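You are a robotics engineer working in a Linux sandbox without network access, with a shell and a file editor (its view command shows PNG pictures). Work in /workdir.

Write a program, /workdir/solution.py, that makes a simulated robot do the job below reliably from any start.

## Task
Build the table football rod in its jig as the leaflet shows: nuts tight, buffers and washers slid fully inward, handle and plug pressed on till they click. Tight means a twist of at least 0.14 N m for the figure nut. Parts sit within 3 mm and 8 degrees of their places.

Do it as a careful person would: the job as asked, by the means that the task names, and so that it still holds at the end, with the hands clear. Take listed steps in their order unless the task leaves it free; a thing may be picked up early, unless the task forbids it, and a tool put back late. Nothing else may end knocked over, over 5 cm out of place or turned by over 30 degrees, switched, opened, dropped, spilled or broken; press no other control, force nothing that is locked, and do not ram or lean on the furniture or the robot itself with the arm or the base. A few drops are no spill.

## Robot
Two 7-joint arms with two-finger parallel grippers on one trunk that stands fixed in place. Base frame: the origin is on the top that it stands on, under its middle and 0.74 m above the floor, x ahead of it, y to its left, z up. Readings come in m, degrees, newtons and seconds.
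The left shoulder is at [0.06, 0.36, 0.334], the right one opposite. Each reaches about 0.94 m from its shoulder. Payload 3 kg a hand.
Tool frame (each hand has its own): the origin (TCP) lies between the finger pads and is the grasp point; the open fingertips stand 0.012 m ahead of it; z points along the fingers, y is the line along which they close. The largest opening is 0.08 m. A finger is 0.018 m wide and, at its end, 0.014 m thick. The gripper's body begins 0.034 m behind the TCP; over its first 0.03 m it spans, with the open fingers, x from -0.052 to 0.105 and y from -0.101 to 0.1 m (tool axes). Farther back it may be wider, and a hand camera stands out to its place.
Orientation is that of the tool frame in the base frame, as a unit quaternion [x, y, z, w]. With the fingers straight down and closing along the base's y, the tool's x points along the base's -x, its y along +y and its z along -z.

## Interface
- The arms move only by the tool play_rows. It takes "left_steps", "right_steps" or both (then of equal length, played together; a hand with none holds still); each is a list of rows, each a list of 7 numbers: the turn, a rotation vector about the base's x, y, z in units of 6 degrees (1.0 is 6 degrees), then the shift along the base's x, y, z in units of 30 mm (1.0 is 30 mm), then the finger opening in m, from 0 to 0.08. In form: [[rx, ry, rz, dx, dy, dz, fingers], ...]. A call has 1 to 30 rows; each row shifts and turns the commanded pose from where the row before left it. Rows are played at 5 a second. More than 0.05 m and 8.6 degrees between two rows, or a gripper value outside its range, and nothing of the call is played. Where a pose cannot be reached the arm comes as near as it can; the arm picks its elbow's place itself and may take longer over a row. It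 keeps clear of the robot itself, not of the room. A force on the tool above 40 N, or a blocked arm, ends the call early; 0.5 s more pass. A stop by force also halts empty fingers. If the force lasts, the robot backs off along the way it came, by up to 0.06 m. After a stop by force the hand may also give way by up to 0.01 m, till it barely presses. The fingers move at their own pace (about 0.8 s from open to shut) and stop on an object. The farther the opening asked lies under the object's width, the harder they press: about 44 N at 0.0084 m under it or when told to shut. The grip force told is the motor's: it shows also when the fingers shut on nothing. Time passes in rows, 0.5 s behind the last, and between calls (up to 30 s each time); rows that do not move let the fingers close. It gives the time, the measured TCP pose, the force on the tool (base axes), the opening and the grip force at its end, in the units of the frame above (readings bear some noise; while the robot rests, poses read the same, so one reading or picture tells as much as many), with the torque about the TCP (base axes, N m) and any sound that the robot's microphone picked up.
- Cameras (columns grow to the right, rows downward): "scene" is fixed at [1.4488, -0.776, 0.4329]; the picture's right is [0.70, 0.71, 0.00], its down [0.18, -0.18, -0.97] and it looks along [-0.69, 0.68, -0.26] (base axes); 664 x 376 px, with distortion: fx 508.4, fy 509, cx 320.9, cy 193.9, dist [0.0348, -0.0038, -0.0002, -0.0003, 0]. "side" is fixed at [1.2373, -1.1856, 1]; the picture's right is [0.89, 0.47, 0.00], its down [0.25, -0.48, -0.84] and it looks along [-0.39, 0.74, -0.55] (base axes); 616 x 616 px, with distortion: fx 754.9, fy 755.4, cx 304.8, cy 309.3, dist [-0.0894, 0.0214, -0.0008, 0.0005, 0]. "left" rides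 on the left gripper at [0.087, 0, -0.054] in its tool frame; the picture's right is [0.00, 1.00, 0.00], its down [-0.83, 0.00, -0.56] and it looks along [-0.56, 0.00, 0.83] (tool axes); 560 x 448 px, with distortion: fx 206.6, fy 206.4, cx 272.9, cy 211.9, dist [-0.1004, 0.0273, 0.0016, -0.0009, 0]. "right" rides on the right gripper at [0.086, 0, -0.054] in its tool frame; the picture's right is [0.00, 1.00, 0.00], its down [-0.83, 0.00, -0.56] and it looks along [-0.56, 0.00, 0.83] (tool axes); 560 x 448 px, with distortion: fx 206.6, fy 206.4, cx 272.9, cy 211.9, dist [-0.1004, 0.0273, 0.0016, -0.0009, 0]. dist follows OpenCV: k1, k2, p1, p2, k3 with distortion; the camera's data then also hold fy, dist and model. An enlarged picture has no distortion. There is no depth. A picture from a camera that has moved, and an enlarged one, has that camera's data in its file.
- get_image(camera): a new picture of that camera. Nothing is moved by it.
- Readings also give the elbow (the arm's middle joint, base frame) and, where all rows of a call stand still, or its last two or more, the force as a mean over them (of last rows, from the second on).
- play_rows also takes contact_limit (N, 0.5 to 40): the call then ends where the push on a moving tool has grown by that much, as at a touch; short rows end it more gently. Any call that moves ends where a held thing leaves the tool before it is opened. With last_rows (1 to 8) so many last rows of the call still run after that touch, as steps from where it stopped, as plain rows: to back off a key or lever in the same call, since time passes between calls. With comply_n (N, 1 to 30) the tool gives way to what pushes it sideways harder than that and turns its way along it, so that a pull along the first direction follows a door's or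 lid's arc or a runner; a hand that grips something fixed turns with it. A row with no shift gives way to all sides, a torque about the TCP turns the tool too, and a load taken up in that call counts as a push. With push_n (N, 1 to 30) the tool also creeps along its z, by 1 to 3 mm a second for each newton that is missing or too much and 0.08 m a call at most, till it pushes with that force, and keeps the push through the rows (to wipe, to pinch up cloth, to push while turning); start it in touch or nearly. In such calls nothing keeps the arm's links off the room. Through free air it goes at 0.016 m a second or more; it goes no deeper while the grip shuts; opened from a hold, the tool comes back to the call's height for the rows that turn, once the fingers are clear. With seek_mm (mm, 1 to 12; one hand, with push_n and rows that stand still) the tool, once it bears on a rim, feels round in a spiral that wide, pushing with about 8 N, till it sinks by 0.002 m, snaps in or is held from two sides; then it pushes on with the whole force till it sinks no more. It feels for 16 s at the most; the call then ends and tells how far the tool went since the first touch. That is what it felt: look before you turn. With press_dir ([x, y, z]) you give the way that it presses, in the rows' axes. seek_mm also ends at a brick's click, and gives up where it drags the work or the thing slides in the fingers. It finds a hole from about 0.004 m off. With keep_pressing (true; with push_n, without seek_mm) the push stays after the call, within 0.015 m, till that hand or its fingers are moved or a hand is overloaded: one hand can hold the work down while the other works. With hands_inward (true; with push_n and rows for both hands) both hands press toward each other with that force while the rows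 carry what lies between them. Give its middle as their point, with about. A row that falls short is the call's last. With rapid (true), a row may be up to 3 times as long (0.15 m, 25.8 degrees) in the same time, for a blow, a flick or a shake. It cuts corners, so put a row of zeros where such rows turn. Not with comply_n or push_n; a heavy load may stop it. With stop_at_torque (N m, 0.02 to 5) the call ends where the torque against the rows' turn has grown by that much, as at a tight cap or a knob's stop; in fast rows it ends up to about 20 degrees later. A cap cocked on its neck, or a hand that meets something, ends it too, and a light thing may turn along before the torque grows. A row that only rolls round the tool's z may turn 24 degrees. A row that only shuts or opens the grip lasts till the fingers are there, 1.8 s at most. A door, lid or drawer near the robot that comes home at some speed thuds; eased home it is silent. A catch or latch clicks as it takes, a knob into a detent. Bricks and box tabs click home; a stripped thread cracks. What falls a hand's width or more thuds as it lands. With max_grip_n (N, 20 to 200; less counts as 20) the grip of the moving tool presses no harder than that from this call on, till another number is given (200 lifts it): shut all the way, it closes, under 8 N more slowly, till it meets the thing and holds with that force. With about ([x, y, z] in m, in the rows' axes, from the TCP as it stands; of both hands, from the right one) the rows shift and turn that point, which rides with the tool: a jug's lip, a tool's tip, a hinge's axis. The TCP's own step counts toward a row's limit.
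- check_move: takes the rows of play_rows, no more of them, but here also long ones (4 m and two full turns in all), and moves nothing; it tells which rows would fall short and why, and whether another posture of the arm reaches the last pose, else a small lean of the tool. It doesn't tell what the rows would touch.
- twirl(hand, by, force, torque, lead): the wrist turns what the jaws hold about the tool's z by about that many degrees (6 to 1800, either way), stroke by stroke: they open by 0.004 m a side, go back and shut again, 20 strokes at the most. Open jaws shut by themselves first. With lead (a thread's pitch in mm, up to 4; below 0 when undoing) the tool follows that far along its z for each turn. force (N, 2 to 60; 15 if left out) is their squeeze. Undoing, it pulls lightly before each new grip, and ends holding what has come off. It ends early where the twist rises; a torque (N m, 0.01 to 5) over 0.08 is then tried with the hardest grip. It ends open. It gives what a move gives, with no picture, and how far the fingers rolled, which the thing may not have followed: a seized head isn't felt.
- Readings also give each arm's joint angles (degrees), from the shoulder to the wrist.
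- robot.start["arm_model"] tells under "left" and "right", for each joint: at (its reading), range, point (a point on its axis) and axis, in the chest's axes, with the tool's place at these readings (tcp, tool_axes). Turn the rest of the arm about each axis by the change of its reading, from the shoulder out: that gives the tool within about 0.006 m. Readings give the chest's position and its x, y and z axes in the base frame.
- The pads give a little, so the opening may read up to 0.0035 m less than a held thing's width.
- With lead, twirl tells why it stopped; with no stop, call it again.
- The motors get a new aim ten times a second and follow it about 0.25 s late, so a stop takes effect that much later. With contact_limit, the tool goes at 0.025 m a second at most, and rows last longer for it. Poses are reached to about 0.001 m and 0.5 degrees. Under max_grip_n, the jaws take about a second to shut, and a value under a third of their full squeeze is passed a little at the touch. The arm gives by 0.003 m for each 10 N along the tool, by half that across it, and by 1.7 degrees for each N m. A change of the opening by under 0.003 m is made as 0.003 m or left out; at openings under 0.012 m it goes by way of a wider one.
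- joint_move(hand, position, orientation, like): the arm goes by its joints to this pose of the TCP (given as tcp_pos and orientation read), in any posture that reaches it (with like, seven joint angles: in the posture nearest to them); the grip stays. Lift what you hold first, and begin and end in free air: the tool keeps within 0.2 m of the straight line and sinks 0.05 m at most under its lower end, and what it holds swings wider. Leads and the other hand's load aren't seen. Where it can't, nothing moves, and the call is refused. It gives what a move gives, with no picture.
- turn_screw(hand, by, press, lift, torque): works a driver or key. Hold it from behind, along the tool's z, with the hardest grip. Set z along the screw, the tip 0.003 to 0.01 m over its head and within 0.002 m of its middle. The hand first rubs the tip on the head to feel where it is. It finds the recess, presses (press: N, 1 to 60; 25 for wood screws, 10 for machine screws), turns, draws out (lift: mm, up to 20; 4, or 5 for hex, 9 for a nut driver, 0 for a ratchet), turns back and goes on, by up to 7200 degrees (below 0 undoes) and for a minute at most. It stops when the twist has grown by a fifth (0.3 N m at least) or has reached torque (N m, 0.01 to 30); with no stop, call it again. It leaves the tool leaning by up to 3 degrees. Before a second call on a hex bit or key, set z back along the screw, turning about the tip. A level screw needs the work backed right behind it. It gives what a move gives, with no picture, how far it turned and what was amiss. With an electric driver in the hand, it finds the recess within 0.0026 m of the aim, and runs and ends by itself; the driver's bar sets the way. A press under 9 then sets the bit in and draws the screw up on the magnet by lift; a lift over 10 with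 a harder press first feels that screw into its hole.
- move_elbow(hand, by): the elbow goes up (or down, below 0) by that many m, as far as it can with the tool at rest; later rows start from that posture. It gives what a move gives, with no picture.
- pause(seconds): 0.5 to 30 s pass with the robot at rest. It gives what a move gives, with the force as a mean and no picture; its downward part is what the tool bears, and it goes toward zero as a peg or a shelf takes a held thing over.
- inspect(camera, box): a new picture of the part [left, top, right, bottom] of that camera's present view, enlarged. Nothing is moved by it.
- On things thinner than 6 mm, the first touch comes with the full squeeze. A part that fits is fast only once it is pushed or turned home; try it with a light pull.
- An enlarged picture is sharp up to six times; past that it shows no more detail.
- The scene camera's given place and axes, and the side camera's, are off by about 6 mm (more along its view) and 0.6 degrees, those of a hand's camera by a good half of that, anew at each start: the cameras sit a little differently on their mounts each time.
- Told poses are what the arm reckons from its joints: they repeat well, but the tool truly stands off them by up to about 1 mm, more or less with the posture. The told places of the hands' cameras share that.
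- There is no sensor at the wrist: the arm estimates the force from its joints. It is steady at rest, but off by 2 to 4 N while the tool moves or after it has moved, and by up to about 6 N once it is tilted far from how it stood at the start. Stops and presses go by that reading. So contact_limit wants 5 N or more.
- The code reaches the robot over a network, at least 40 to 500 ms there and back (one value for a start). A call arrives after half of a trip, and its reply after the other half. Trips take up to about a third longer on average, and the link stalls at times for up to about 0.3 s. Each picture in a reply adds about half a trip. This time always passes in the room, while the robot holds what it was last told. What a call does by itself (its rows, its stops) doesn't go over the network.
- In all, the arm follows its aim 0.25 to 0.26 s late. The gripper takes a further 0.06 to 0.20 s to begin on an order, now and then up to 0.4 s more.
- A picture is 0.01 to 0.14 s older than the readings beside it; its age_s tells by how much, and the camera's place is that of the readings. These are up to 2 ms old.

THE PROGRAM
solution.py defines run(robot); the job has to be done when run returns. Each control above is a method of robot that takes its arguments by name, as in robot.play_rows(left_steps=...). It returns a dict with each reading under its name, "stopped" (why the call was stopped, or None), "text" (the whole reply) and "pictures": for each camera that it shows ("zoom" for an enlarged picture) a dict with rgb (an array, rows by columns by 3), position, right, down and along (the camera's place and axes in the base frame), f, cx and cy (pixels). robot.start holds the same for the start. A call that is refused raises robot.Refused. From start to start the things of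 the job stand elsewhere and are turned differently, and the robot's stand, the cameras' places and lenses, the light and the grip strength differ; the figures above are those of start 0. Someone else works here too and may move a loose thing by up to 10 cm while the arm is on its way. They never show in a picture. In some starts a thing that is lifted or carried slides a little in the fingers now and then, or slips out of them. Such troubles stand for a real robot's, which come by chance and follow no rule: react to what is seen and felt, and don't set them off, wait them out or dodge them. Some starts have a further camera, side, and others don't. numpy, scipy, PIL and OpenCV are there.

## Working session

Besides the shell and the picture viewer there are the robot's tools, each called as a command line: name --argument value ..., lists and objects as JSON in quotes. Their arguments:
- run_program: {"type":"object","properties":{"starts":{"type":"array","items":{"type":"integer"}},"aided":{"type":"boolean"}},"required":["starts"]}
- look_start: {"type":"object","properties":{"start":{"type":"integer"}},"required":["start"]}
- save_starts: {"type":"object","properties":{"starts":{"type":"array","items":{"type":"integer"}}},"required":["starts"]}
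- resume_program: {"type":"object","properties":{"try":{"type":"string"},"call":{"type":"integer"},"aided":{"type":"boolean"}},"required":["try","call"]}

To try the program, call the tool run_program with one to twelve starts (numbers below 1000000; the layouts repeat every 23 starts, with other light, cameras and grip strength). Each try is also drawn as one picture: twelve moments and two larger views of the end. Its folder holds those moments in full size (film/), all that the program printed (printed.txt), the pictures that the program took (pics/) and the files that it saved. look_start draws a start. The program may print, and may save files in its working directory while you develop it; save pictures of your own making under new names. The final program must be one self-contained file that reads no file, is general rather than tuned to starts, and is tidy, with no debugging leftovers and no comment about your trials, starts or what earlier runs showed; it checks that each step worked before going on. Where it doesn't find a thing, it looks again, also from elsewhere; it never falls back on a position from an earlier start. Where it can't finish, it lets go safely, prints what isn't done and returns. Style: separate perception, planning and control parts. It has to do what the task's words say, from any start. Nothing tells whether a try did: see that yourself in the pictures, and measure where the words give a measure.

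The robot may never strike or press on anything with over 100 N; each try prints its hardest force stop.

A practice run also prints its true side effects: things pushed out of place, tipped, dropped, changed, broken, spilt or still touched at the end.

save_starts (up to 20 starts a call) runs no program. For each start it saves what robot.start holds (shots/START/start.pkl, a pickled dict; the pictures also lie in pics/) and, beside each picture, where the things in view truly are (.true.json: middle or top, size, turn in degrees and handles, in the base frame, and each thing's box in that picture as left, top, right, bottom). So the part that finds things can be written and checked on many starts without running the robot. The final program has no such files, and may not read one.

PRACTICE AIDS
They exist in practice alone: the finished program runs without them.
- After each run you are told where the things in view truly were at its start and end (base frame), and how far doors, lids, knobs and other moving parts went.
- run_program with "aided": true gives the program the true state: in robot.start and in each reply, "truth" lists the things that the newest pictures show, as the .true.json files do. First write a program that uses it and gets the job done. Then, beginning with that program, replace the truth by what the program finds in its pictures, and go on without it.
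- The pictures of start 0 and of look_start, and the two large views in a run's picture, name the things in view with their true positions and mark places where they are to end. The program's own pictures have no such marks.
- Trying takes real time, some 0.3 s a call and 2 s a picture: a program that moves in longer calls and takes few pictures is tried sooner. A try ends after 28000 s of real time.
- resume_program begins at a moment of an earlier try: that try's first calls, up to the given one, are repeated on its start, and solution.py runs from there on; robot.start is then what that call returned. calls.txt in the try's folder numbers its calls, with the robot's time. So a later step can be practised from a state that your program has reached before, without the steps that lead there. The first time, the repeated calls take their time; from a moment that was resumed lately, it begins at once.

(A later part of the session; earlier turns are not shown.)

```bash
cd /workdir && cat src/a_model.py
```

```text
"""Builds the table football rod in its jig, in the order of the leaflet.

Parts of this file:
  geometry    rigid transforms and the shapes of the parts and of the hand
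  perception  finding parts in the hand cameras' pictures, camera calibration
  planning    grasps, viewpoints and free places
  control     moving the arms and fingers
  task        the leaflet's steps, each with its check

Lengths are in metres and angles in degrees; shapes are drawn in millimetres.
"""
import contextlib
import itertools
from dataclasses import dataclass, replace
from functools import partial

import cv2
import numpy as np
from scipy.ndimage import median_filter
from scipy.spatial.transform import Rotation

MM = 0.001


class Trouble(Exception):
    """A step did not work."""


# ============================================================================
# Geometry
# ============================================================================

def shift(x=0.0, y=0.0, z=0.0):
    pose = np.eye(4)
    pose[:3, 3] = x, y, z
    return pose


def turn(x=0.0, y=0.0, z=0.0):
    pose = np.eye(4)
    pose[:3, :3] = Rotation.from_rotvec([x, y, z], degrees=True).as_matrix()
    return pose


def twist(six):
    return shift(*six[:3]) @ turn(*six[3:6])


def inverse(pose):
    return np.linalg.inv(pose)


def apply(pose, points):
    return np.asarray(points) @ pose[:3, :3].T + pose[:3, 3]


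def origin(pose):
    return pose[:3, 3].copy()


def moved(pose, by):
    """The pose shifted along the base's axes."""
    return shift(*by) @ pose


def raised(pose, by):
    return shift(z=by) @ pose


def at_height(pose, z):
    return raised(pose, z - pose[2, 3])


def rotation_vector(pose):
    return Rotation.from_matrix(pose[:3, :3]).as_rotvec(degrees=True)


def difference(pose, reference):
    """Shift and turn that lead from the reference to the pose, in the base's axes."""
    return np.r_[origin(pose) - origin(reference), rotation_vector(pose @ inverse(reference))]


def is_near(pose, reference, distance, angle):
    miss = difference(pose, reference)
    return length(miss[:3]) < distance and length(miss[3:]) < angle


def heading(pose):
    """Turn about the vertical of a pose whose z axis points roughly up."""
    return np.degrees(np.arctan2(pose[1, 0] - pose[0, 1], pose[0, 0] + pose[1, 1]))


def bearing(vector):
    return np.degrees(np.arctan2(vector[1], vector[0]))


def levelled(pose):
    return shift(*origin(pose)) @ turn(z=heading(pose))


def through(right, left):
    """The upright pose midway between two points whose y axis runs from the first to the second."""
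    x, y, z = (left - right) / length(left - right)
    return shift(*(left + right) / 2) @ turn(z=np.degrees(np.arctan2(-x, y))) @ turn(x=np.degrees(np.arcsin(z)))


def tilt(pose, reference=np.eye(4), axis=2):
    """The angle between an axis of the pose and the same axis of the reference."""
    return np.degrees(np.arccos(np.clip(pose[:3, axis] @ reference[:3, axis], -1, 1)))


def spun_toward(pose, direction):
    """The pose turned about its y so that its z comes nearest to the direction."""
    x, _, z = direction @ pose[:3, :3]
    return pose @ turn(y=np.degrees(np.arctan2(x, z)))


def wrapped(angle, middle=0.0):
    return (angle - middle + 180.0) % 360.0 - 180.0 + middle


def length(vector):
    return float(np.linalg.norm(vector))


UP, DOWN = np.array([0.0, 0.0, 1.0]), np.array([0.0, 0.0, -1.0])
FINGERS_DOWN = turn(y=180)
ACROSS, ALL_ROUND = (90, -90), tuple(range(0, 360, 45))


def tool_down(position, yaw=0.0):
    return shift(*position) @ turn(z=yaw) @ FINGERS_DOWN


def tool_yaw(tool):
    return heading(tool @ FINGERS_DOWN)


def lean(tool):
    return tilt(tool, FINGERS_DOWN)


def box(xs, ys, zs, rounding=0.3):
    low, high = np.sort([xs, ys, zs], axis=1).T
    octant = np.array([v for v in itertools.product(range(4), repeat=3) if sum(v) == 3], float)
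    octant /= np.linalg.norm(octant, axis=1, keepdims=True)
    signs = np.array(list(itertools.product((-1, 1), repeat=3)))
    corners = signs[:, None] * ((high - low) / 2 - rounding + rounding * octant)
    return ((low + high) / 2 + corners).reshape(-1, 3) * MM


def lathe(profile, axis="z", at=(0, 0, 0), sides=48):
    """Body of revolution from (radius, place along the axis) pairs."""
    angles = np.arange(sides) * 2 * np.pi / sides
    rings = np.vstack([np.c_[r * np.cos(angles), r * np.sin(angles), np.full(sides, h)] for r, h in profile])
    return (np.roll(rings, "zxy".index(axis), axis=1) + at) * MM


def cylinder(radius, start, end, axis="z", chamfer=0.6, at=(0, 0, 0)):
    return lathe([(radius - chamfer, start), (radius, start + chamfer),
                  (radius, end - chamfer), (radius - chamfer, end)], axis, at)


@dataclass
class Piece:
    """A convex piece of a shape.

    cue names the colour by which its outline shows; without one it only hides
    other outlines. With a normal it is a mark on a face, such as a hole.
    """
    points: np.ndarray
    cue: str = None
    normal: tuple = None


# A figure's half has its origin on the stud's axis in the joint face, x toward
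# the feet and z along the stud. Round parts for the rod have their axis along y.

def figure_half(side):
    return [Piece(box((-20, 22), (-14.95, 14.95), (0, 14 * side), 3.0), "red"),
            Piece(box((-39.9, -20), (-8.9, 8.9), (0, 10 * side), 3.8), "red"),
            Piece(box((22, 34), (-8.5, 8.5), (0, 8.5 * side), 0.8)),
            Piece(box((34, 60.2), (-6.9, 6.9), (0, 5.5 * side), 1.2), "red"),
            Piece(box((60.2, 74.9), (-11.9, 11.9), (0, 7.4 * side), 1.5), "dark"),
            Piece(lathe([(7.5, -15.5), (7.5, 15.5)], "y", sides=12))]


def nest_shape():
    pieces = [Piece(box((-24.45, 24.45), (-18.45, 18.45), (-19.8, 0)), "wood")]
    for sx, sy in itertools.product((-1, 1), repeat=2):
        pieces += [Piece(box((24.45 * sx, 13.55 * sx), (18.45 * sy, 15.5 * sy), (-1, 7)), "wood"),
                   Piece(box((24.45 * sx, 21.5 * sx), (15.5 * sy, 8.9 * sy), (-1, 7)), "wood")]
    return pieces


def hand_shape(gap):
    """Fingers and palm in the tool frame, a little oversize."""
    half = gap / MM / 2
    pieces = [Piece(box((-30, 30), (-101, 101), (-90, -35), 3))]
    for side in (-1, 1):
        tip = box((-9.3, 9.3), (side * (half - 0.3), side * (half + 14.5)), (-6, 10.5), 1.5)
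        neck = box((-9.3, 9.3), (side * (half + 8), side * (half + 16)), (-8, -5))
        wrist = box((-10.5, 10.5), (side * (half + 12), side * (half + 27)), (-34, -21))
        pieces += [Piece(tip), Piece(np.vstack([neck, wrist]))]
    return pieces


def slab(xs, ys, z, step):
    """A grid of points at one z."""
    axes = [np.linspace(low, high, int(np.ceil((high - low) / step)) + 1) for low, high in (xs, ys)]
    return np.stack(np.meshgrid(*axes, [z]), axis=-1).reshape(-1, 3) * MM


FINGER_POINTS = np.vstack([slab((-9.7, 9.7), (0, np.interp(z, (-22, -6), (27, 15))), z, 2) for z in range(12, -34, -4)])
BODY_POINTS = np.vstack([slab((-20, 20), (-102, 102), -33, 4), slab((-27, 27), (-102, 102), -60, 4),
                         slab((-54, -26), (-19, 19), -46, 4), slab((74, 100), (-14, 14), -49, 4),
                         slab((74, 114), (-14, 14), -68, 4), lathe([(145, -207)], sides=120)])


def hand_points(gap):
    """Points all through the fingers, the palm and the camera and round the wrist, in the tool frame."""
    finger = FINGER_POINTS + (0, gap / 2, 0)
    return np.vstack([finger, finger * (1, -1, 1), BODY_POINTS])


def disc(radius, height):
    return lathe([(radius, height)])


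@dataclass(eq=False)
class Kind:
    """A kind of part.

    A lie is a pose in which it can rest over a point of the mat, with the turn after which it
    looks the same again; the first is the one to fit it from. The look is the coloured pieces by
    which it is told from afar. The stand is what may hide some of it while it lies there.
    """
    name: str
    shape: list
    lies: list
    look: list = None
    stand: tuple = ()

    def __post_init__(self):
        self.cue, self.core = self.shape[0].cue, self.shape[0].points.mean(axis=0)
        self.look = self.look or [piece for piece in self.shape if piece.cue == self.cue]
        self.points = np.vstack([piece.points for piece in self.shape if piece.cue] or [self.shape[0].points])
        self.middle = (self.points.min(axis=0) + self.points.max(axis=0)) / 2
        self.is_long = np.ptp(self.points, axis=0).max() > 50 * MM


@dataclass(eq=False)
class Part:
    """A part in its pose; it is studied once that has been seen from two sides."""
    kind: Kind
    pose: np.ndarray
    studied: bool = False

    @property
    def outlines(self):
        return [apply(self.pose, piece.points) for piece in self.kind.shape]

    @property
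    def middle(self):
        return apply(self.pose, self.kind.middle)

    def is_at(self, other):
        return length(apply(self.pose, self.kind.core) - apply(other.pose, other.kind.core)) < 11 * MM

    def is_seated_as(self, other):
        return other is not None and is_near(other.pose, self.pose, 2.5 * MM, 5)


def lying(height, repeat, attitude=np.eye(4)):
    return shift(z=height * MM) @ attitude, repeat


NEST_PITCH = 150 * MM
FOOT_REST = Piece(box((62, 73), (-10, 10), (-19.8, 7)), "wood")
NEST = Kind("nest", nest_shape(), [lying(32, 360)], nest_shape() + [FOOT_REST])
PLATE = Kind("plate", [Piece(box((-57, 70), (-186, 186), (-32, -19.8)))]
             + [Piece(FOOT_REST.points + (0, k * NEST_PITCH, 0)) for k in (-1, 0, 1)], [])
BACK = Kind("figure back", figure_half(-1) + [Piece(cylinder(2.5, -7, 24))], [lying(14, 360)])
FRONT = Kind("figure front", figure_half(1) + [Piece(disc(2.9, 14), "hole", (0, 0, 1))], [lying(0, 360)])
NUT = Kind("nut", [Piece(cylinder(10.47, 0, 10), "brass")], [lying(0, 0), lying(10.5, 180, turn(x=90))])
BUFFER = Kind("buffer", [Piece(cylinder(13.48, -11, 11, "y"), "dark")], [lying(13.5, 180), lying(11, 0, turn(x=90))])
WASHER = Kind("washer", [Piece(cylinder(13.5, -2, 2, "y"), "white")], [lying(13.5, 180), lying(2, 0, turn(x=90))],
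              stand=(Piece(box((-11, 11), (-6, 6), (-13.5, -5))),))
HANDLE = Kind("handle", [Piece(cylinder(15.96, -50.1, 50.1, "y"), "dark")], [lying(16, 180)])
PLUG = Kind("plug", [Piece(lathe([(13.2, 0), (13.45, 0.4), (13.45, 10.15), (12.95, 11.4), (11.7, 11.9)], "y"), "red"),
                     Piece(lathe([(7.97, -10.1), (8.97, -8), (8.97, 0)], "y"), "red")],
            [lying(13.5, 360), lying(10.1, 0, turn(x=90)), lying(11.9, 0, turn(x=-90))])
GREY_BAND = Piece(cylinder(7.05, -31, 31, "y", 0.2), "dark")
ROD = Kind("rod", [GREY_BAND, Piece(cylinder(7, -593, -31, "y")), Piece(cylinder(7, 31, 37, "y"))], [lying(26, 360)],
           [GREY_BAND, Piece(box((-7, 7), (-130, -31), (-7, 7)), "other"), Piece(box((-7, 7), (42, 52), (-7, 7)), "mat")])

FIGURE = Kind("figure", figure_half(1) + figure_half(-1), [])
ROD_PIECE = Kind("piece of rod", [Piece(cylinder(7, -35, 35, "y"))], [])

COUNTS = {BACK: 3, FRONT: 3, HANDLE: 1, PLUG: 1, NUT: 3, BUFFER: 2, WASHER: 2, ROD: 1}
HALVES, ROUND = (BACK, FRONT), (BUFFER, WASHER, HANDLE, PLUG)

RING_STOP = 19 * MM
NEST_ABOVE_MAT = 32 * MM
HALF_THICKNESS = 14 * MM
STUD_TIP = 24 * MM
SEAT_IN_NEST = shift(-1 * MM, 0, HALF_THICKNESS)
BAND_FROM_MIDDLE_HOLE = shift(y=333 * MM)
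ROD_ENDS = {-1: 260 * MM, 1: 370 * MM}
HALF_LENGTHS = {BUFFER: 11 * MM, WASHER: 2 * MM, HANDLE: 50 * MM}
HANDLE_BORE = 59 * MM
SPIGOT = 10 * MM
THREAD_PITCH = 0.8 * MM
FINGER_EDGE = 9 * MM
```

```bash
cd /workdir && cat src/b_perception.py
```

```text
# ============================================================================
# Perception
# ============================================================================

# Each cue is higher on the thing that it names than on what lies around it.
CUES = {"red": lambda r, g, b: r - g,
        "wood": lambda r, g, b: r - b,
        "brass": lambda r, g, b: (r + g) / 2 - b,
        "dark": lambda r, g, b: -(r + g + b) / 3,
        "white": lambda r, g, b: 150 * np.log(r / g) + 45 * np.log(np.minimum(g, 100)),
        "hole": lambda r, g, b: -r}


class View:
    """A picture of a hand camera, with the tool's pose and the camera's mount."""

    def __init__(self, picture, tool, mount, gap):
        self.rgb = picture["rgb"]
        self.focal = np.array([picture["f"], picture.get("fy", picture["f"])])
        self.middle = np.array([picture["cx"], picture["cy"]])
        self.dist = np.array(picture.get("dist", np.zeros(5)), float)
        self.tool, self.mount, self.gap = tool, mount, gap
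        self._cues = {}

    @property
    def camera(self):
        return self.tool @ self.mount

    @property
    def size(self):
        return np.array(self.rgb.shape[1::-1])

    def pixels(self, local):
        """Pixels of points given in the camera's frame."""
        depth = np.maximum(local[:, 2], 0.005)
        x, y = np.clip(local[:, 0] / depth, -3, 3), np.clip(local[:, 1] / depth, -3, 3)
        k1, k2, p1, p2, k3 = self.dist
        r2 = x * x + y * y
        radial = 1 + r2 * (k1 + r2 * (k2 + r2 * k3))
        bent = np.c_[x * radial + 2 * p1 * x * y + p2 * (r2 + 2 * x * x),
                     y * radial + p1 * (r2 + 2 * y * y) + 2 * p2 * x * y]
        return bent * self.focal + self.middle

    def project(self, points):
        return self.pixels(apply(inverse(self.camera), np.atleast_2d(points)))

    def cue(self, name):
        if name not in self._cues:
            mixed = CUES[name](*cv2.split(self.rgb.astype(np.float32) + 8))
            self._cues[name] = cv2.GaussianBlur(mixed, (0, 0), 1.0)
        return self._cues[name]

    def hand_outlines(self):
        to_camera = inverse(self.mount)
        return [hull(self.pixels(apply(to_camera, piece.points)))[1] for piece in hand_shape(self.gap)]


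def sample(image, pixels):
    pixels = pixels.astype(np.float32)
    return cv2.remap(image, pixels[..., 0], pixels[..., 1], cv2.INTER_LINEAR, borderMode=cv2.BORDER_REPLICATE)


def hull(pixels):
    index = cv2.convexHull(pixels.astype(np.float32), returnPoints=False)[:, 0]
    return index, pixels[index]


def depth_inside(polygon, pixels):
    """How far pixels lie inside a convex polygon; negative outside."""
    edges = np.roll(polygon, -1, axis=0) - polygon
    sizes = np.linalg.norm(edges, axis=1)
    real = sizes > 1e-6
    if not real.any():
        return np.full(len(pixels), -np.inf)
    outward = np.c_[edges[real, 1], -edges[real, 0]] / sizes[real, None]
    return -(pixels @ outward.T - (polygon[real] * outward).sum(axis=1)).max(axis=1)


def outline(view, shape, to_camera, spacing=4.0):
    """Points on the shape's visible outline, as (cue, points in its frame, outward normals)."""
    local = [apply(to_camera, piece.points) for piece in shape]
    hulls = [hull(view.pixels(points)) for points in local]
    hand = view.hand_outlines()
    found = []
    for piece, points, (index, polygon) in zip(shape, local, hulls):
        if piece.cue is None:
            continue
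        if piece.normal is not None:
            sight = points.mean(axis=0)
            if (to_camera[:3, :3] @ piece.normal) @ sight > -0.2 * length(sight):
                continue
        edges = np.roll(polygon, -1, axis=0) - polygon
        sizes = np.linalg.norm(edges, axis=1)
        run = np.r_[0, np.cumsum(sizes)]
        along = np.arange(spacing / 2, run[-1], max(spacing, run[-1] / 1000))
        k = np.searchsorted(run, along, side="right") - 1
        part = (along - run[k]) / sizes[k]
        pixels = polygon[k] + edges[k] * part[:, None]
        normals = np.c_[edges[k, 1], -edges[k, 0]] / sizes[k, None]
        seen = ((pixels > 4) & (pixels < view.size - 5)).all(axis=1)
        covers = hand + [h[1] for other, h in zip(shape, hulls)
                         if other is not piece and other.normal is None and piece.normal is None]
        for cover in covers:
            seen &= depth_inside(cover, pixels + 3 * normals) < -1.5
        a, b = index[k][seen], np.roll(index, -1)[k][seen]
        part = part[seen] * points[a, 2] / (part[seen] * points[a, 2] + (1 - part[seen]) * points[b, 2])
        if len(a):
            on_part = piece.points[a] + (piece.points[b] - piece.points[a]) * part[:, None]
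            found.append((piece.cue, on_part, normals[seen]))
    return found


def find_edges(image, pixels, normals, reach):
    """Along each normal, the offset of the cue's steepest drop, and whether there is one."""
    steps = np.arange(-reach - 1, reach + 1.01, 0.5)
    profile = sample(image, pixels[:, None] + normals[:, None] * steps[:, None])
    drop, steps = (profile[:, :-4] - profile[:, 4:]) / 2, steps[2:-2]
    rows = np.arange(len(pixels))
    best = np.clip(np.argmax(drop * (1 - 0.4 * (steps / reach) ** 2), axis=1), 1, len(steps) - 2)
    for _ in range(3):
        uphill = (drop[rows, best + 1] > drop[rows, best]).astype(int) - (drop[rows, best - 1] > drop[rows, best])
        best = np.clip(best + uphill, 1, len(steps) - 2)
    before, peak, after = drop[rows, best - 1], drop[rows, best], drop[rows, best + 1]
    offset = steps[best] + 0.25 * (before - after) / np.minimum(before - 2 * peak + after, -1e-6)
    return offset, (peak > 1.2) & (peak >= before) & (peak >= after)


def edge_matches(view, shape, to_camera, reach):
    """Outline points, their normals and the edges found for them; also how many were sought."""
    matches, sought = [(np.zeros((0, 3)), np.zeros((0, 2)), np.zeros((0, 2)))], 0
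    for cue, points, normals in outline(view, shape, to_camera):
        pixels = view.pixels(apply(to_camera, points))
        offset, found = find_edges(view.cue(cue), pixels, normals, reach)
        matches.append((points[found], normals[found], (pixels + normals * offset[:, None])[found]))
        sought += len(points)
    return [np.concatenate(column) for column in zip(*matches)], sought


def shifted_matches(view, shape, to_camera, radius):
    """Matches from sliding the whole outline over the picture to where it fits best."""
    groups = outline(view, shape, to_camera, spacing=8.0)
    if not groups:
        return np.zeros((0, 3)), np.zeros((0, 2)), np.zeros((0, 2))
    sight = to_camera[:3, :3] @ np.vstack([g[1] for g in groups]).mean(axis=0) + origin(to_camera)
    reach = min(radius * view.focal[0] / max(sight[2], 0.02), 140.0)
    stride = max(1.5, reach / 30)
    grid = np.arange(-reach, reach + stride, stride)
    slides = np.stack(np.meshgrid(grid, grid), axis=-1).reshape(-1, 2)
    score = -0.02 * sum(len(g[1]) for g in groups) * (slides ** 2).sum(axis=1) / reach ** 2
    for cue, points, normals in groups:
        pixels = view.pixels(apply(to_camera, points))[:, None] + slides
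        across = (1.0 + stride) * normals[:, None]
        score += np.tanh((sample(view.cue(cue), pixels - across) - sample(view.cue(cue), pixels + across)) / 15).sum(0)
    points, normals = (np.vstack([g[k] for g in groups]) for k in (1, 2))
    return points, normals, view.pixels(apply(to_camera, points)) + slides[np.argmax(score)]


def align(views, shape, place, spread, search, reaches):
    """Fits parameters so that the shape's outline lies on the edges in all views.

    place(x, k) gives the shape's pose in camera k; x is expected within spread of zero.
    Each view may stand a little off its told place, and edges may all show a little too far out or in.
    Returns x and, for each view, the share of the outline that met an edge.
    """
    count, wobbles = len(spread), len(views) > 1
    spread = np.r_[spread, [0.2 * MM] * 3 * len(views) * wobbles, 0.3]
    x = np.zeros(len(spread))

    def placed(x, k):
        return shift(*x[count + 3 * k:count + 3 * k + 3 * wobbles]) @ place(x, k)

    def misses(x, matches):
        return [((view.pixels(apply(placed(x, k), points)) - edges) * normals).sum(axis=1) + x[-1]
                for k, (view, (points, normals, edges)) in enumerate(zip(views, matches))]

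    def improved(x, matches, scale, weight):
        for _ in range(2):
            miss = np.concatenate(misses(x, matches))
            slope = np.array([np.concatenate(misses(x + 1e-3 * step, matches)) - miss
                              for step in np.diag(spread)]).T * 1e3
            change = np.zeros(len(x))
            for _ in range(8):
                trust = weight / (1 + ((miss + slope @ change) / scale) ** 2)
                change = -np.linalg.solve(slope.T @ (slope * trust[:, None]) + np.eye(len(x)),
                                          slope.T @ (trust * miss) + x / spread)
            x = x + change * spread
        return x

    if search:
        x = improved(x, [shifted_matches(view, shape, place(x, k), search) for k, view in enumerate(views)], 50, 0.02)
    for reach in reaches:
        matches, sought = zip(*(edge_matches(view, shape, placed(x, k), reach) for k, view in enumerate(views)))
        x = improved(x, matches, max(reach / 4, 0.7), 0.1)
    shares = [(np.abs(miss) < 1.5).sum() / max(total, 20) for miss, total in zip(misses(x, matches), sought)]
    return x[:count], shares


def fit_pose(views, shape, guess, spread, search=5 * MM, axes=np.eye(4), reaches=(12, 8, 5, 3, 3)):
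    """The pose near the guess at which the shape matches the views, and the share of outline that matches.

    spread gives the guess's uncertainty along and about the axes, by default those of the base.
    """
    frame = moved(axes, origin(guess) - origin(axes))
    cameras, within = [inverse(view.camera) @ frame for view in views], inverse(frame) @ guess
    x, shares = align(views, shape, lambda x, k: cameras[k] @ twist(x) @ within, spread, search, reaches)
    return frame @ twist(x) @ within, min(shares)


def with_covers(shape, pose, covers):
    """The shape, with the parts that stand before it as pieces that hide its outline."""
    return shape + [Piece(apply(inverse(pose), points)) for part in covers for points in part.outlines]


def held_pose(view, kind, held):
    """The pose in the tool frame of the part between the fingers, or None. It may have slid or swung."""
    shape = kind.shape
    if kind is BUFFER:
        closing = held[1, :3]
        squash = max(0.0, 1 - (view.gap + MM) / np.ptp(kind.points @ closing))
        shape = [Piece(kind.points - squash * np.outer(kind.points @ closing, closing), "dark")]
    tries = [(0, 5 * MM, (1.5 * MM, 0.3 * MM, 0.7 * MM, 0.7, 2, 0.7), 0.0)]
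    tries += [(swing, 14 * MM, (6 * MM, 0.3 * MM, 3 * MM, 1.5, 8, 1.5), 0.1) for swing in (0, -15, 15, -30, 30)]
    best, score = None, 0.35
    for swing, search, spread, handicap in tries:
        pose, share = fit_pose([view], shape, view.tool @ turn(y=swing) @ held, spread, search, view.tool)
        if share - handicap > score:
            best, score = inverse(view.tool) @ pose, share - handicap
        if score > 0.8:
            break
    return best


def calibrate(views, nest):
    """The camera's true mount, and the nest's pose, from views of a nest at different wrist angles."""
    told = views[0].mount
    spread = [5 * MM] * 3 + [0.5] * 3 + [6 * MM] * 3 + [0.1, 0.1, 2.0]

    def place(x, k):
        return inverse(views[k].tool @ told @ twist(x[:6])) @ nest @ twist(x[6:12])

    x, shares = align(views, NEST.shape, place, spread, 16 * MM, (14, 10, 7, 5, 3, 3))
    return told @ twist(x[:6]), nest @ twist(x[6:12]), min(shares)


def ramp(values, low, high):
    return np.clip((values - low) / (high - low), 0, 1)


def narrower(image, cells):
    """The image without its patches that are wider than so many cells."""
    return cv2.morphologyEx(image, cv2.MORPH_TOPHAT, cv2.getStructuringElement(cv2.MORPH_ELLIPSE, (cells, cells)))


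def grown(mask, cells):
    return cv2.dilate(mask, cv2.getStructuringElement(cv2.MORPH_ELLIPSE, (2 * cells + 1, 2 * cells + 1)))


class Chart:
    """A picture redrawn as a map of the bench, with its colours sorted by comparing them to the mat's."""

    CELL = 2 * MM
    CORNER = np.array([0.16, -0.64])
    CELLS = (320, 640)

    def __init__(self, view, mat, covers=(), plate=None):
        """covers are outlines of known things, which are left out; on the plate dark and white tell nothing."""
        self.eye, self.mat, self.level = origin(view.camera), mat, mat + 12 * MM
        cells = np.indices(self.CELLS).reshape(2, -1).T
        points = np.c_[self.CORNER + cells * self.CELL, np.full(len(cells), self.level)]
        pixels = view.project(points)
        seen = ((pixels > 1) & (pixels < view.size - 2)).all(axis=1)
        seen &= np.linalg.norm((points - self.eye)[:, :2], axis=1) < 1.3 * (self.eye[2] - self.level)
        for cover in view.hand_outlines():
            seen[seen] = depth_inside(cover, pixels[seen]) < -3
        self.seen = seen.reshape(self.CELLS)
        self.colours = self.sorted_colours(sample(view.rgb, pixels.reshape(*self.CELLS, 2)).astype(np.float32) + 4)
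        covered = grown(self.drawn([self.shadow(points) for points in covers]), 2)
        self.colours = {name: image * (1 - covered) for name, image in self.colours.items()}
        if plate is not None:
            for name in ("dark", "white", "other"):
                self.colours[name] *= 1 - grown(self.drawn([self.shadow(plate)]), 3)

    def shadow(self, points):
        """Where the points appear on the map."""
        return self.eye + (points - self.eye) * (self.eye[2] - self.level) / (self.eye[2] - points[:, 2:])

    def sorted_colours(self, rgb):
        bright = rgb.mean(axis=2)
        redness, yellowness = np.log(rgb[..., 0] / rgb[..., 1]), np.log(rgb[..., 1] / rgb[..., 2])
        lit = self.seen & (bright > 0.65 * np.percentile(bright[self.seen], 75))
        greenest = lit & (redness < np.percentile(redness[lit], 40))
        redness, yellowness = redness - np.median(redness[greenest]), yellowness - np.median(yellowness[greenest])
        mat = (lit & (np.abs(redness) < 0.045) & (np.abs(yellowness) < 0.045)).astype(np.uint8)
        mat = cv2.morphologyEx(mat, cv2.MORPH_OPEN, np.ones((7, 7)))
        self.on_mat = cv2.fillConvexPoly(np.zeros_like(mat), cv2.convexHull(cv2.findNonZero(mat)), 1)
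        weight = np.float32(mat + 1e-3 * lit + 1e-6)
        bright /= cv2.GaussianBlur(bright * weight, (0, 0), 12) / cv2.GaussianBlur(weight, (0, 0), 12)
        red = ramp(redness, 0.45, 0.7)
        brass = ramp(yellowness, 0.4, 0.6) * (1 - red)
        wood = ramp(redness, 0.17, 0.25) * ramp(yellowness, 0.1, 0.18) * (1 - red) * (1 - brass)
        grey = (1 - red) * (1 - brass) * (1 - wood)
        other = np.maximum(ramp(np.hypot(redness, yellowness), 0.04, 0.08), ramp(np.abs(np.log(bright)), 0.35, 0.55))
        colours = {"red": red, "brass": brass, "wood": wood, "other": other,
                   "dark": narrower(grey * ramp(bright, 0.85, 0.5), 29),
                   "white": narrower(grey * ramp(bright, 0.95, 1.25) * ramp(redness, 0.03, 0.07), 17)}
        return {name: np.float32(image * grown(self.on_mat, 3) * self.seen) for name, image in colours.items()}

    @classmethod
    def cells_of(cls, points):
        cells = np.round((points[..., :2] - cls.CORNER) / cls.CELL).astype(int)
        return tuple(np.clip(cells, 0, np.array(cls.CELLS) - 1).T)

    @classmethod
    def drawn(cls, polygons, size=None):
        """The union of convex polygons, on the map's cells or on a patch of that many cells about the origin."""
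        image = np.zeros(cls.CELLS if size is None else (size, size), np.uint8)
        corner = cls.CORNER if size is None else -(size // 2) * cls.CELL
        for points in polygons:
            cells = hull((points[:, :2] - corner) / cls.CELL)[1]
            cv2.fillConvexPoly(image, np.round(cells[:, ::-1] * 16).astype(np.int32), 1, shift=4)
        return image

    def likeness(self, look, pose, colours):
        """For every cell, how well the look in that pose over it matches the colours: 1 at best."""
        outlines = [apply(pose, piece.points) for piece in look]
        size = 2 * int(np.abs(np.vstack(outlines)[:, :2]).max() / self.CELL) + 17
        body = self.drawn(outlines, size)
        around = grown(body, 6) - grown(body, 2)
        scores = []
        for cue in {piece.cue for piece in look}:
            inside = self.drawn([points for points, piece in zip(outlines, look) if piece.cue == cue], size)
            inside = inside if inside.sum() < 100 else cv2.erode(inside, np.ones((3, 3)))
            if cue == "mat":
                scores.append(1 - cv2.filter2D(colours["other"], -1, np.float32(inside / inside.sum())))
            else:
                scores.append(cv2.filter2D(colours[cue], -1, np.float32(inside / inside.sum() - around / around.sum())))
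        return (np.mean(scores, axis=0) + np.min(scores, axis=0)) / 2

    def sightings(self, kinds, least=0.45):
        """The parts that seem to show, likeliest first. What an earlier kind explains is hidden from later ones."""
        colours, found = dict(self.colours), []
        for kind in kinds:
            poses = [turn(z=yaw) @ lie for lie, repeat in kind.lies for yaw in np.arange(0, max(repeat, 1), 7.5)]
            best, which = np.zeros(self.CELLS, np.float32), np.zeros(self.CELLS, int)
            for k, pose in enumerate(poses):
                score = self.likeness(kind.look, pose, colours)
                which[score > best], best = k, np.maximum(best, score)
            while best.max() > least:
                cell = np.unravel_index(np.argmax(best), self.CELLS)
                pose = shift(*(self.CORNER + np.array(cell) * self.CELL), self.mat) @ poses[which[cell]]
                outlines = [apply(pose, piece.points) for piece in kind.look if piece.cue != "mat"]
                middle = (outlines[0][:, 2].min() + outlines[0][:, 2].max()) / 2
                parallax = (self.eye - origin(pose))[:2] * (middle - self.level) / (self.eye[2] - self.level)
                found.append(Part(kind, moved(pose, [*parallax, 0])))
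                body = self.drawn(outlines + Part(kind, pose).outlines)
                if best[cell] > 0.7:
                    colours = {name: image * (1 - grown(body, 3)) for name, image in colours.items()}
                best[grown(body, 6) > 0] = 0
        return found


def shows_stud(view, top_face):
    """Whether bright steel stands in the middle of a figure half's upper face, and not a dark hole."""
    green = view.rgb[..., 1].astype(np.float32)
    middle, around = (np.median(sample(green, view.project(apply(top_face, disc(radius, 0)))[None]))
                      for radius in (1.3, 7))
    return middle > around + 10


def groove_depth(view, handle):
    """How clearly the handle's two grooves show where they belong, toward its +y end."""
    along, around = np.meshgrid(np.arange(0, 48, 0.25), np.radians(np.arange(-25, 26, 5)))
    eye = apply(inverse(handle), origin(view.camera))
    around += np.arctan2(eye[0], eye[2])
    points = np.stack([16 * np.sin(around), along, 16 * np.cos(around)], axis=-1) * MM
    pixels = view.project(apply(handle, points.reshape(-1, 3))).reshape(*along.shape, 2)
    profile = sample(view.rgb.mean(axis=2, dtype=np.float32), pixels).mean(axis=0)
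    dips = median_filter(profile, 17, mode="nearest") - profile
    return sum(dips[np.abs(along[0] - groove) < 2.5].max() for groove in (10, 38))


def lying_spread(kind):
    tilt = 3.0 if kind is PLUG else 0.1
    return 6 * MM, 6 * MM, 0.1 * MM, tilt, tilt, 8.0


def right_way_round(view, part):
    """A handle's outline is the same from both ends; its grooves tell which is which."""
    if part.kind is HANDLE:
        part.pose = max(part.pose, part.pose @ turn(z=180), key=lambda handle: groove_depth(view, handle))
    return part


def recognised(view, seen, mat, least):
    """The part that a close-up shows lying where one was seen from afar or earlier, or None."""
    kind, guesses = seen.kind, [seen.pose]
    for lie, repeat in kind.lies:
        yaws = [heading(seen.pose)] if kind.is_long else range(0, max(repeat, 1), 30)
        guesses += [shift(*origin(seen.pose)[:2], mat) @ turn(z=yaw) @ lie for yaw in yaws]
    pose, share = max((fit_pose([view], [*kind.shape, *kind.stand], guess, lying_spread(kind), 9 * MM)
                       for guess in guesses), key=lambda fit: fit[1])
    if kind is FRONT and shows_stud(view, pose @ shift(z=HALF_THICKNESS)):
        kind = BACK
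        pose, share = fit_pose([view], kind.shape, pose @ shift(z=HALF_THICKNESS), lying_spread(kind))
    return right_way_round(view, Part(kind, pose)) if share > least else None


def attitudes(seen):
    """Rough ways in which a part may be turned. Of a long one the sighting tells the line along which it lies."""
    along = bearing(seen.pose[:, 0])
    if seen.kind in HALVES:
        angles = (along, along + 180), (0, 22, -22), ALL_ROUND
    elif seen.kind.is_long:
        angles = (along,), (0,), (0, 22, -22)
    else:
        angles = ALL_ROUND, (0,), (0, 35, -35, 65, -65, 90, -90)
    return [turn(z=z) @ turn(y=y) @ turn(x=x) for z, y, x in itertools.product(*angles)]


def found_astray(views, seen, heights, known):
    """The part, other than the known ones, that close-ups from several sides show near a sighting; or None.

    It may be turned any way and lie at about any of the heights.
    """
    kind, centred = seen.kind, shift(*-seen.kind.middle)
    shape = [Piece(piece.points - kind.middle, piece.cue, piece.normal) for piece in kind.shape]
    fit = partial(fit_pose, views, shape, spread=[12 * MM] * 3 + [12.0] * 3)

    def best(fits):
        new = [each for each in fits if not any(map(Part(kind, each[0] @ centred).is_at, known))]
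        return sorted(new, key=lambda each: -each[1])

    fits = best(fit(shift(*seen.middle[:2], height) @ attitude, search=35 * MM, reaches=(24, 12, 6))
                for height in heights for attitude in attitudes(seen))
    pose, share = (best(fit(pose, search=0) for pose, _ in fits[:8]) or [(seen.pose, 0)])[0]
    pose = (spun_toward(pose, UP) if kind in ROUND else pose) @ centred
    as_seen, share_as_seen = fit_pose(views, [*kind.shape, *kind.stand], seen.pose, lying_spread(kind))
    if share_as_seen > share - 0.1:
        pose, share = as_seen, share_as_seen
    return right_way_round(views[0], Part(kind, pose, studied=True)) if share > 0.5 else None


def cross_hole(view, guess, reach=9):
    """The middle of the mouth of one of the rod's cross holes, or None if none shows within reach millimetres.

    The guess lies on the rod's axis, with y along the rod and z along the hole. Chrome mirrors
    the room in streaks along the rod, and the hole's rim is the one thing that cuts across them.
    """
    step, half = 0.1, 42
    x, y = np.meshgrid(*[np.arange(-reach - half * step, reach + half * step, step)] * 2)
    points = apply(guess, np.stack([x, y, np.full_like(x, 6.8)], axis=-1) * MM)
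    pixels = view.project(points.reshape(-1, 3)).reshape(*x.shape, 2)
    skin = cv2.GaussianBlur(sample(view.rgb, pixels).astype(np.float32), (0, 0), 1.5)
    cuts = np.linalg.norm(np.gradient(skin, axis=0), axis=2)
    cuts /= cuts + 3
    u, v = np.meshgrid(*[np.arange(-half, half + 1) * step] * 2)
    radius = np.hypot(u, v) + 1e-9
    rim, beyond = (np.exp(-((radius - r) / 0.15) ** 2) * np.abs(v) / radius for r in (3.2, 3.9))
    score = cv2.filter2D(cuts, -1, np.float32(rim / rim.sum() - beyond / beyond.sum()))[half:-half, half:-half]
    best = tuple(np.array(np.unravel_index(np.argmax(score), score.shape)) + half)
    return points[best] if score.max() > 0.2 else None
```

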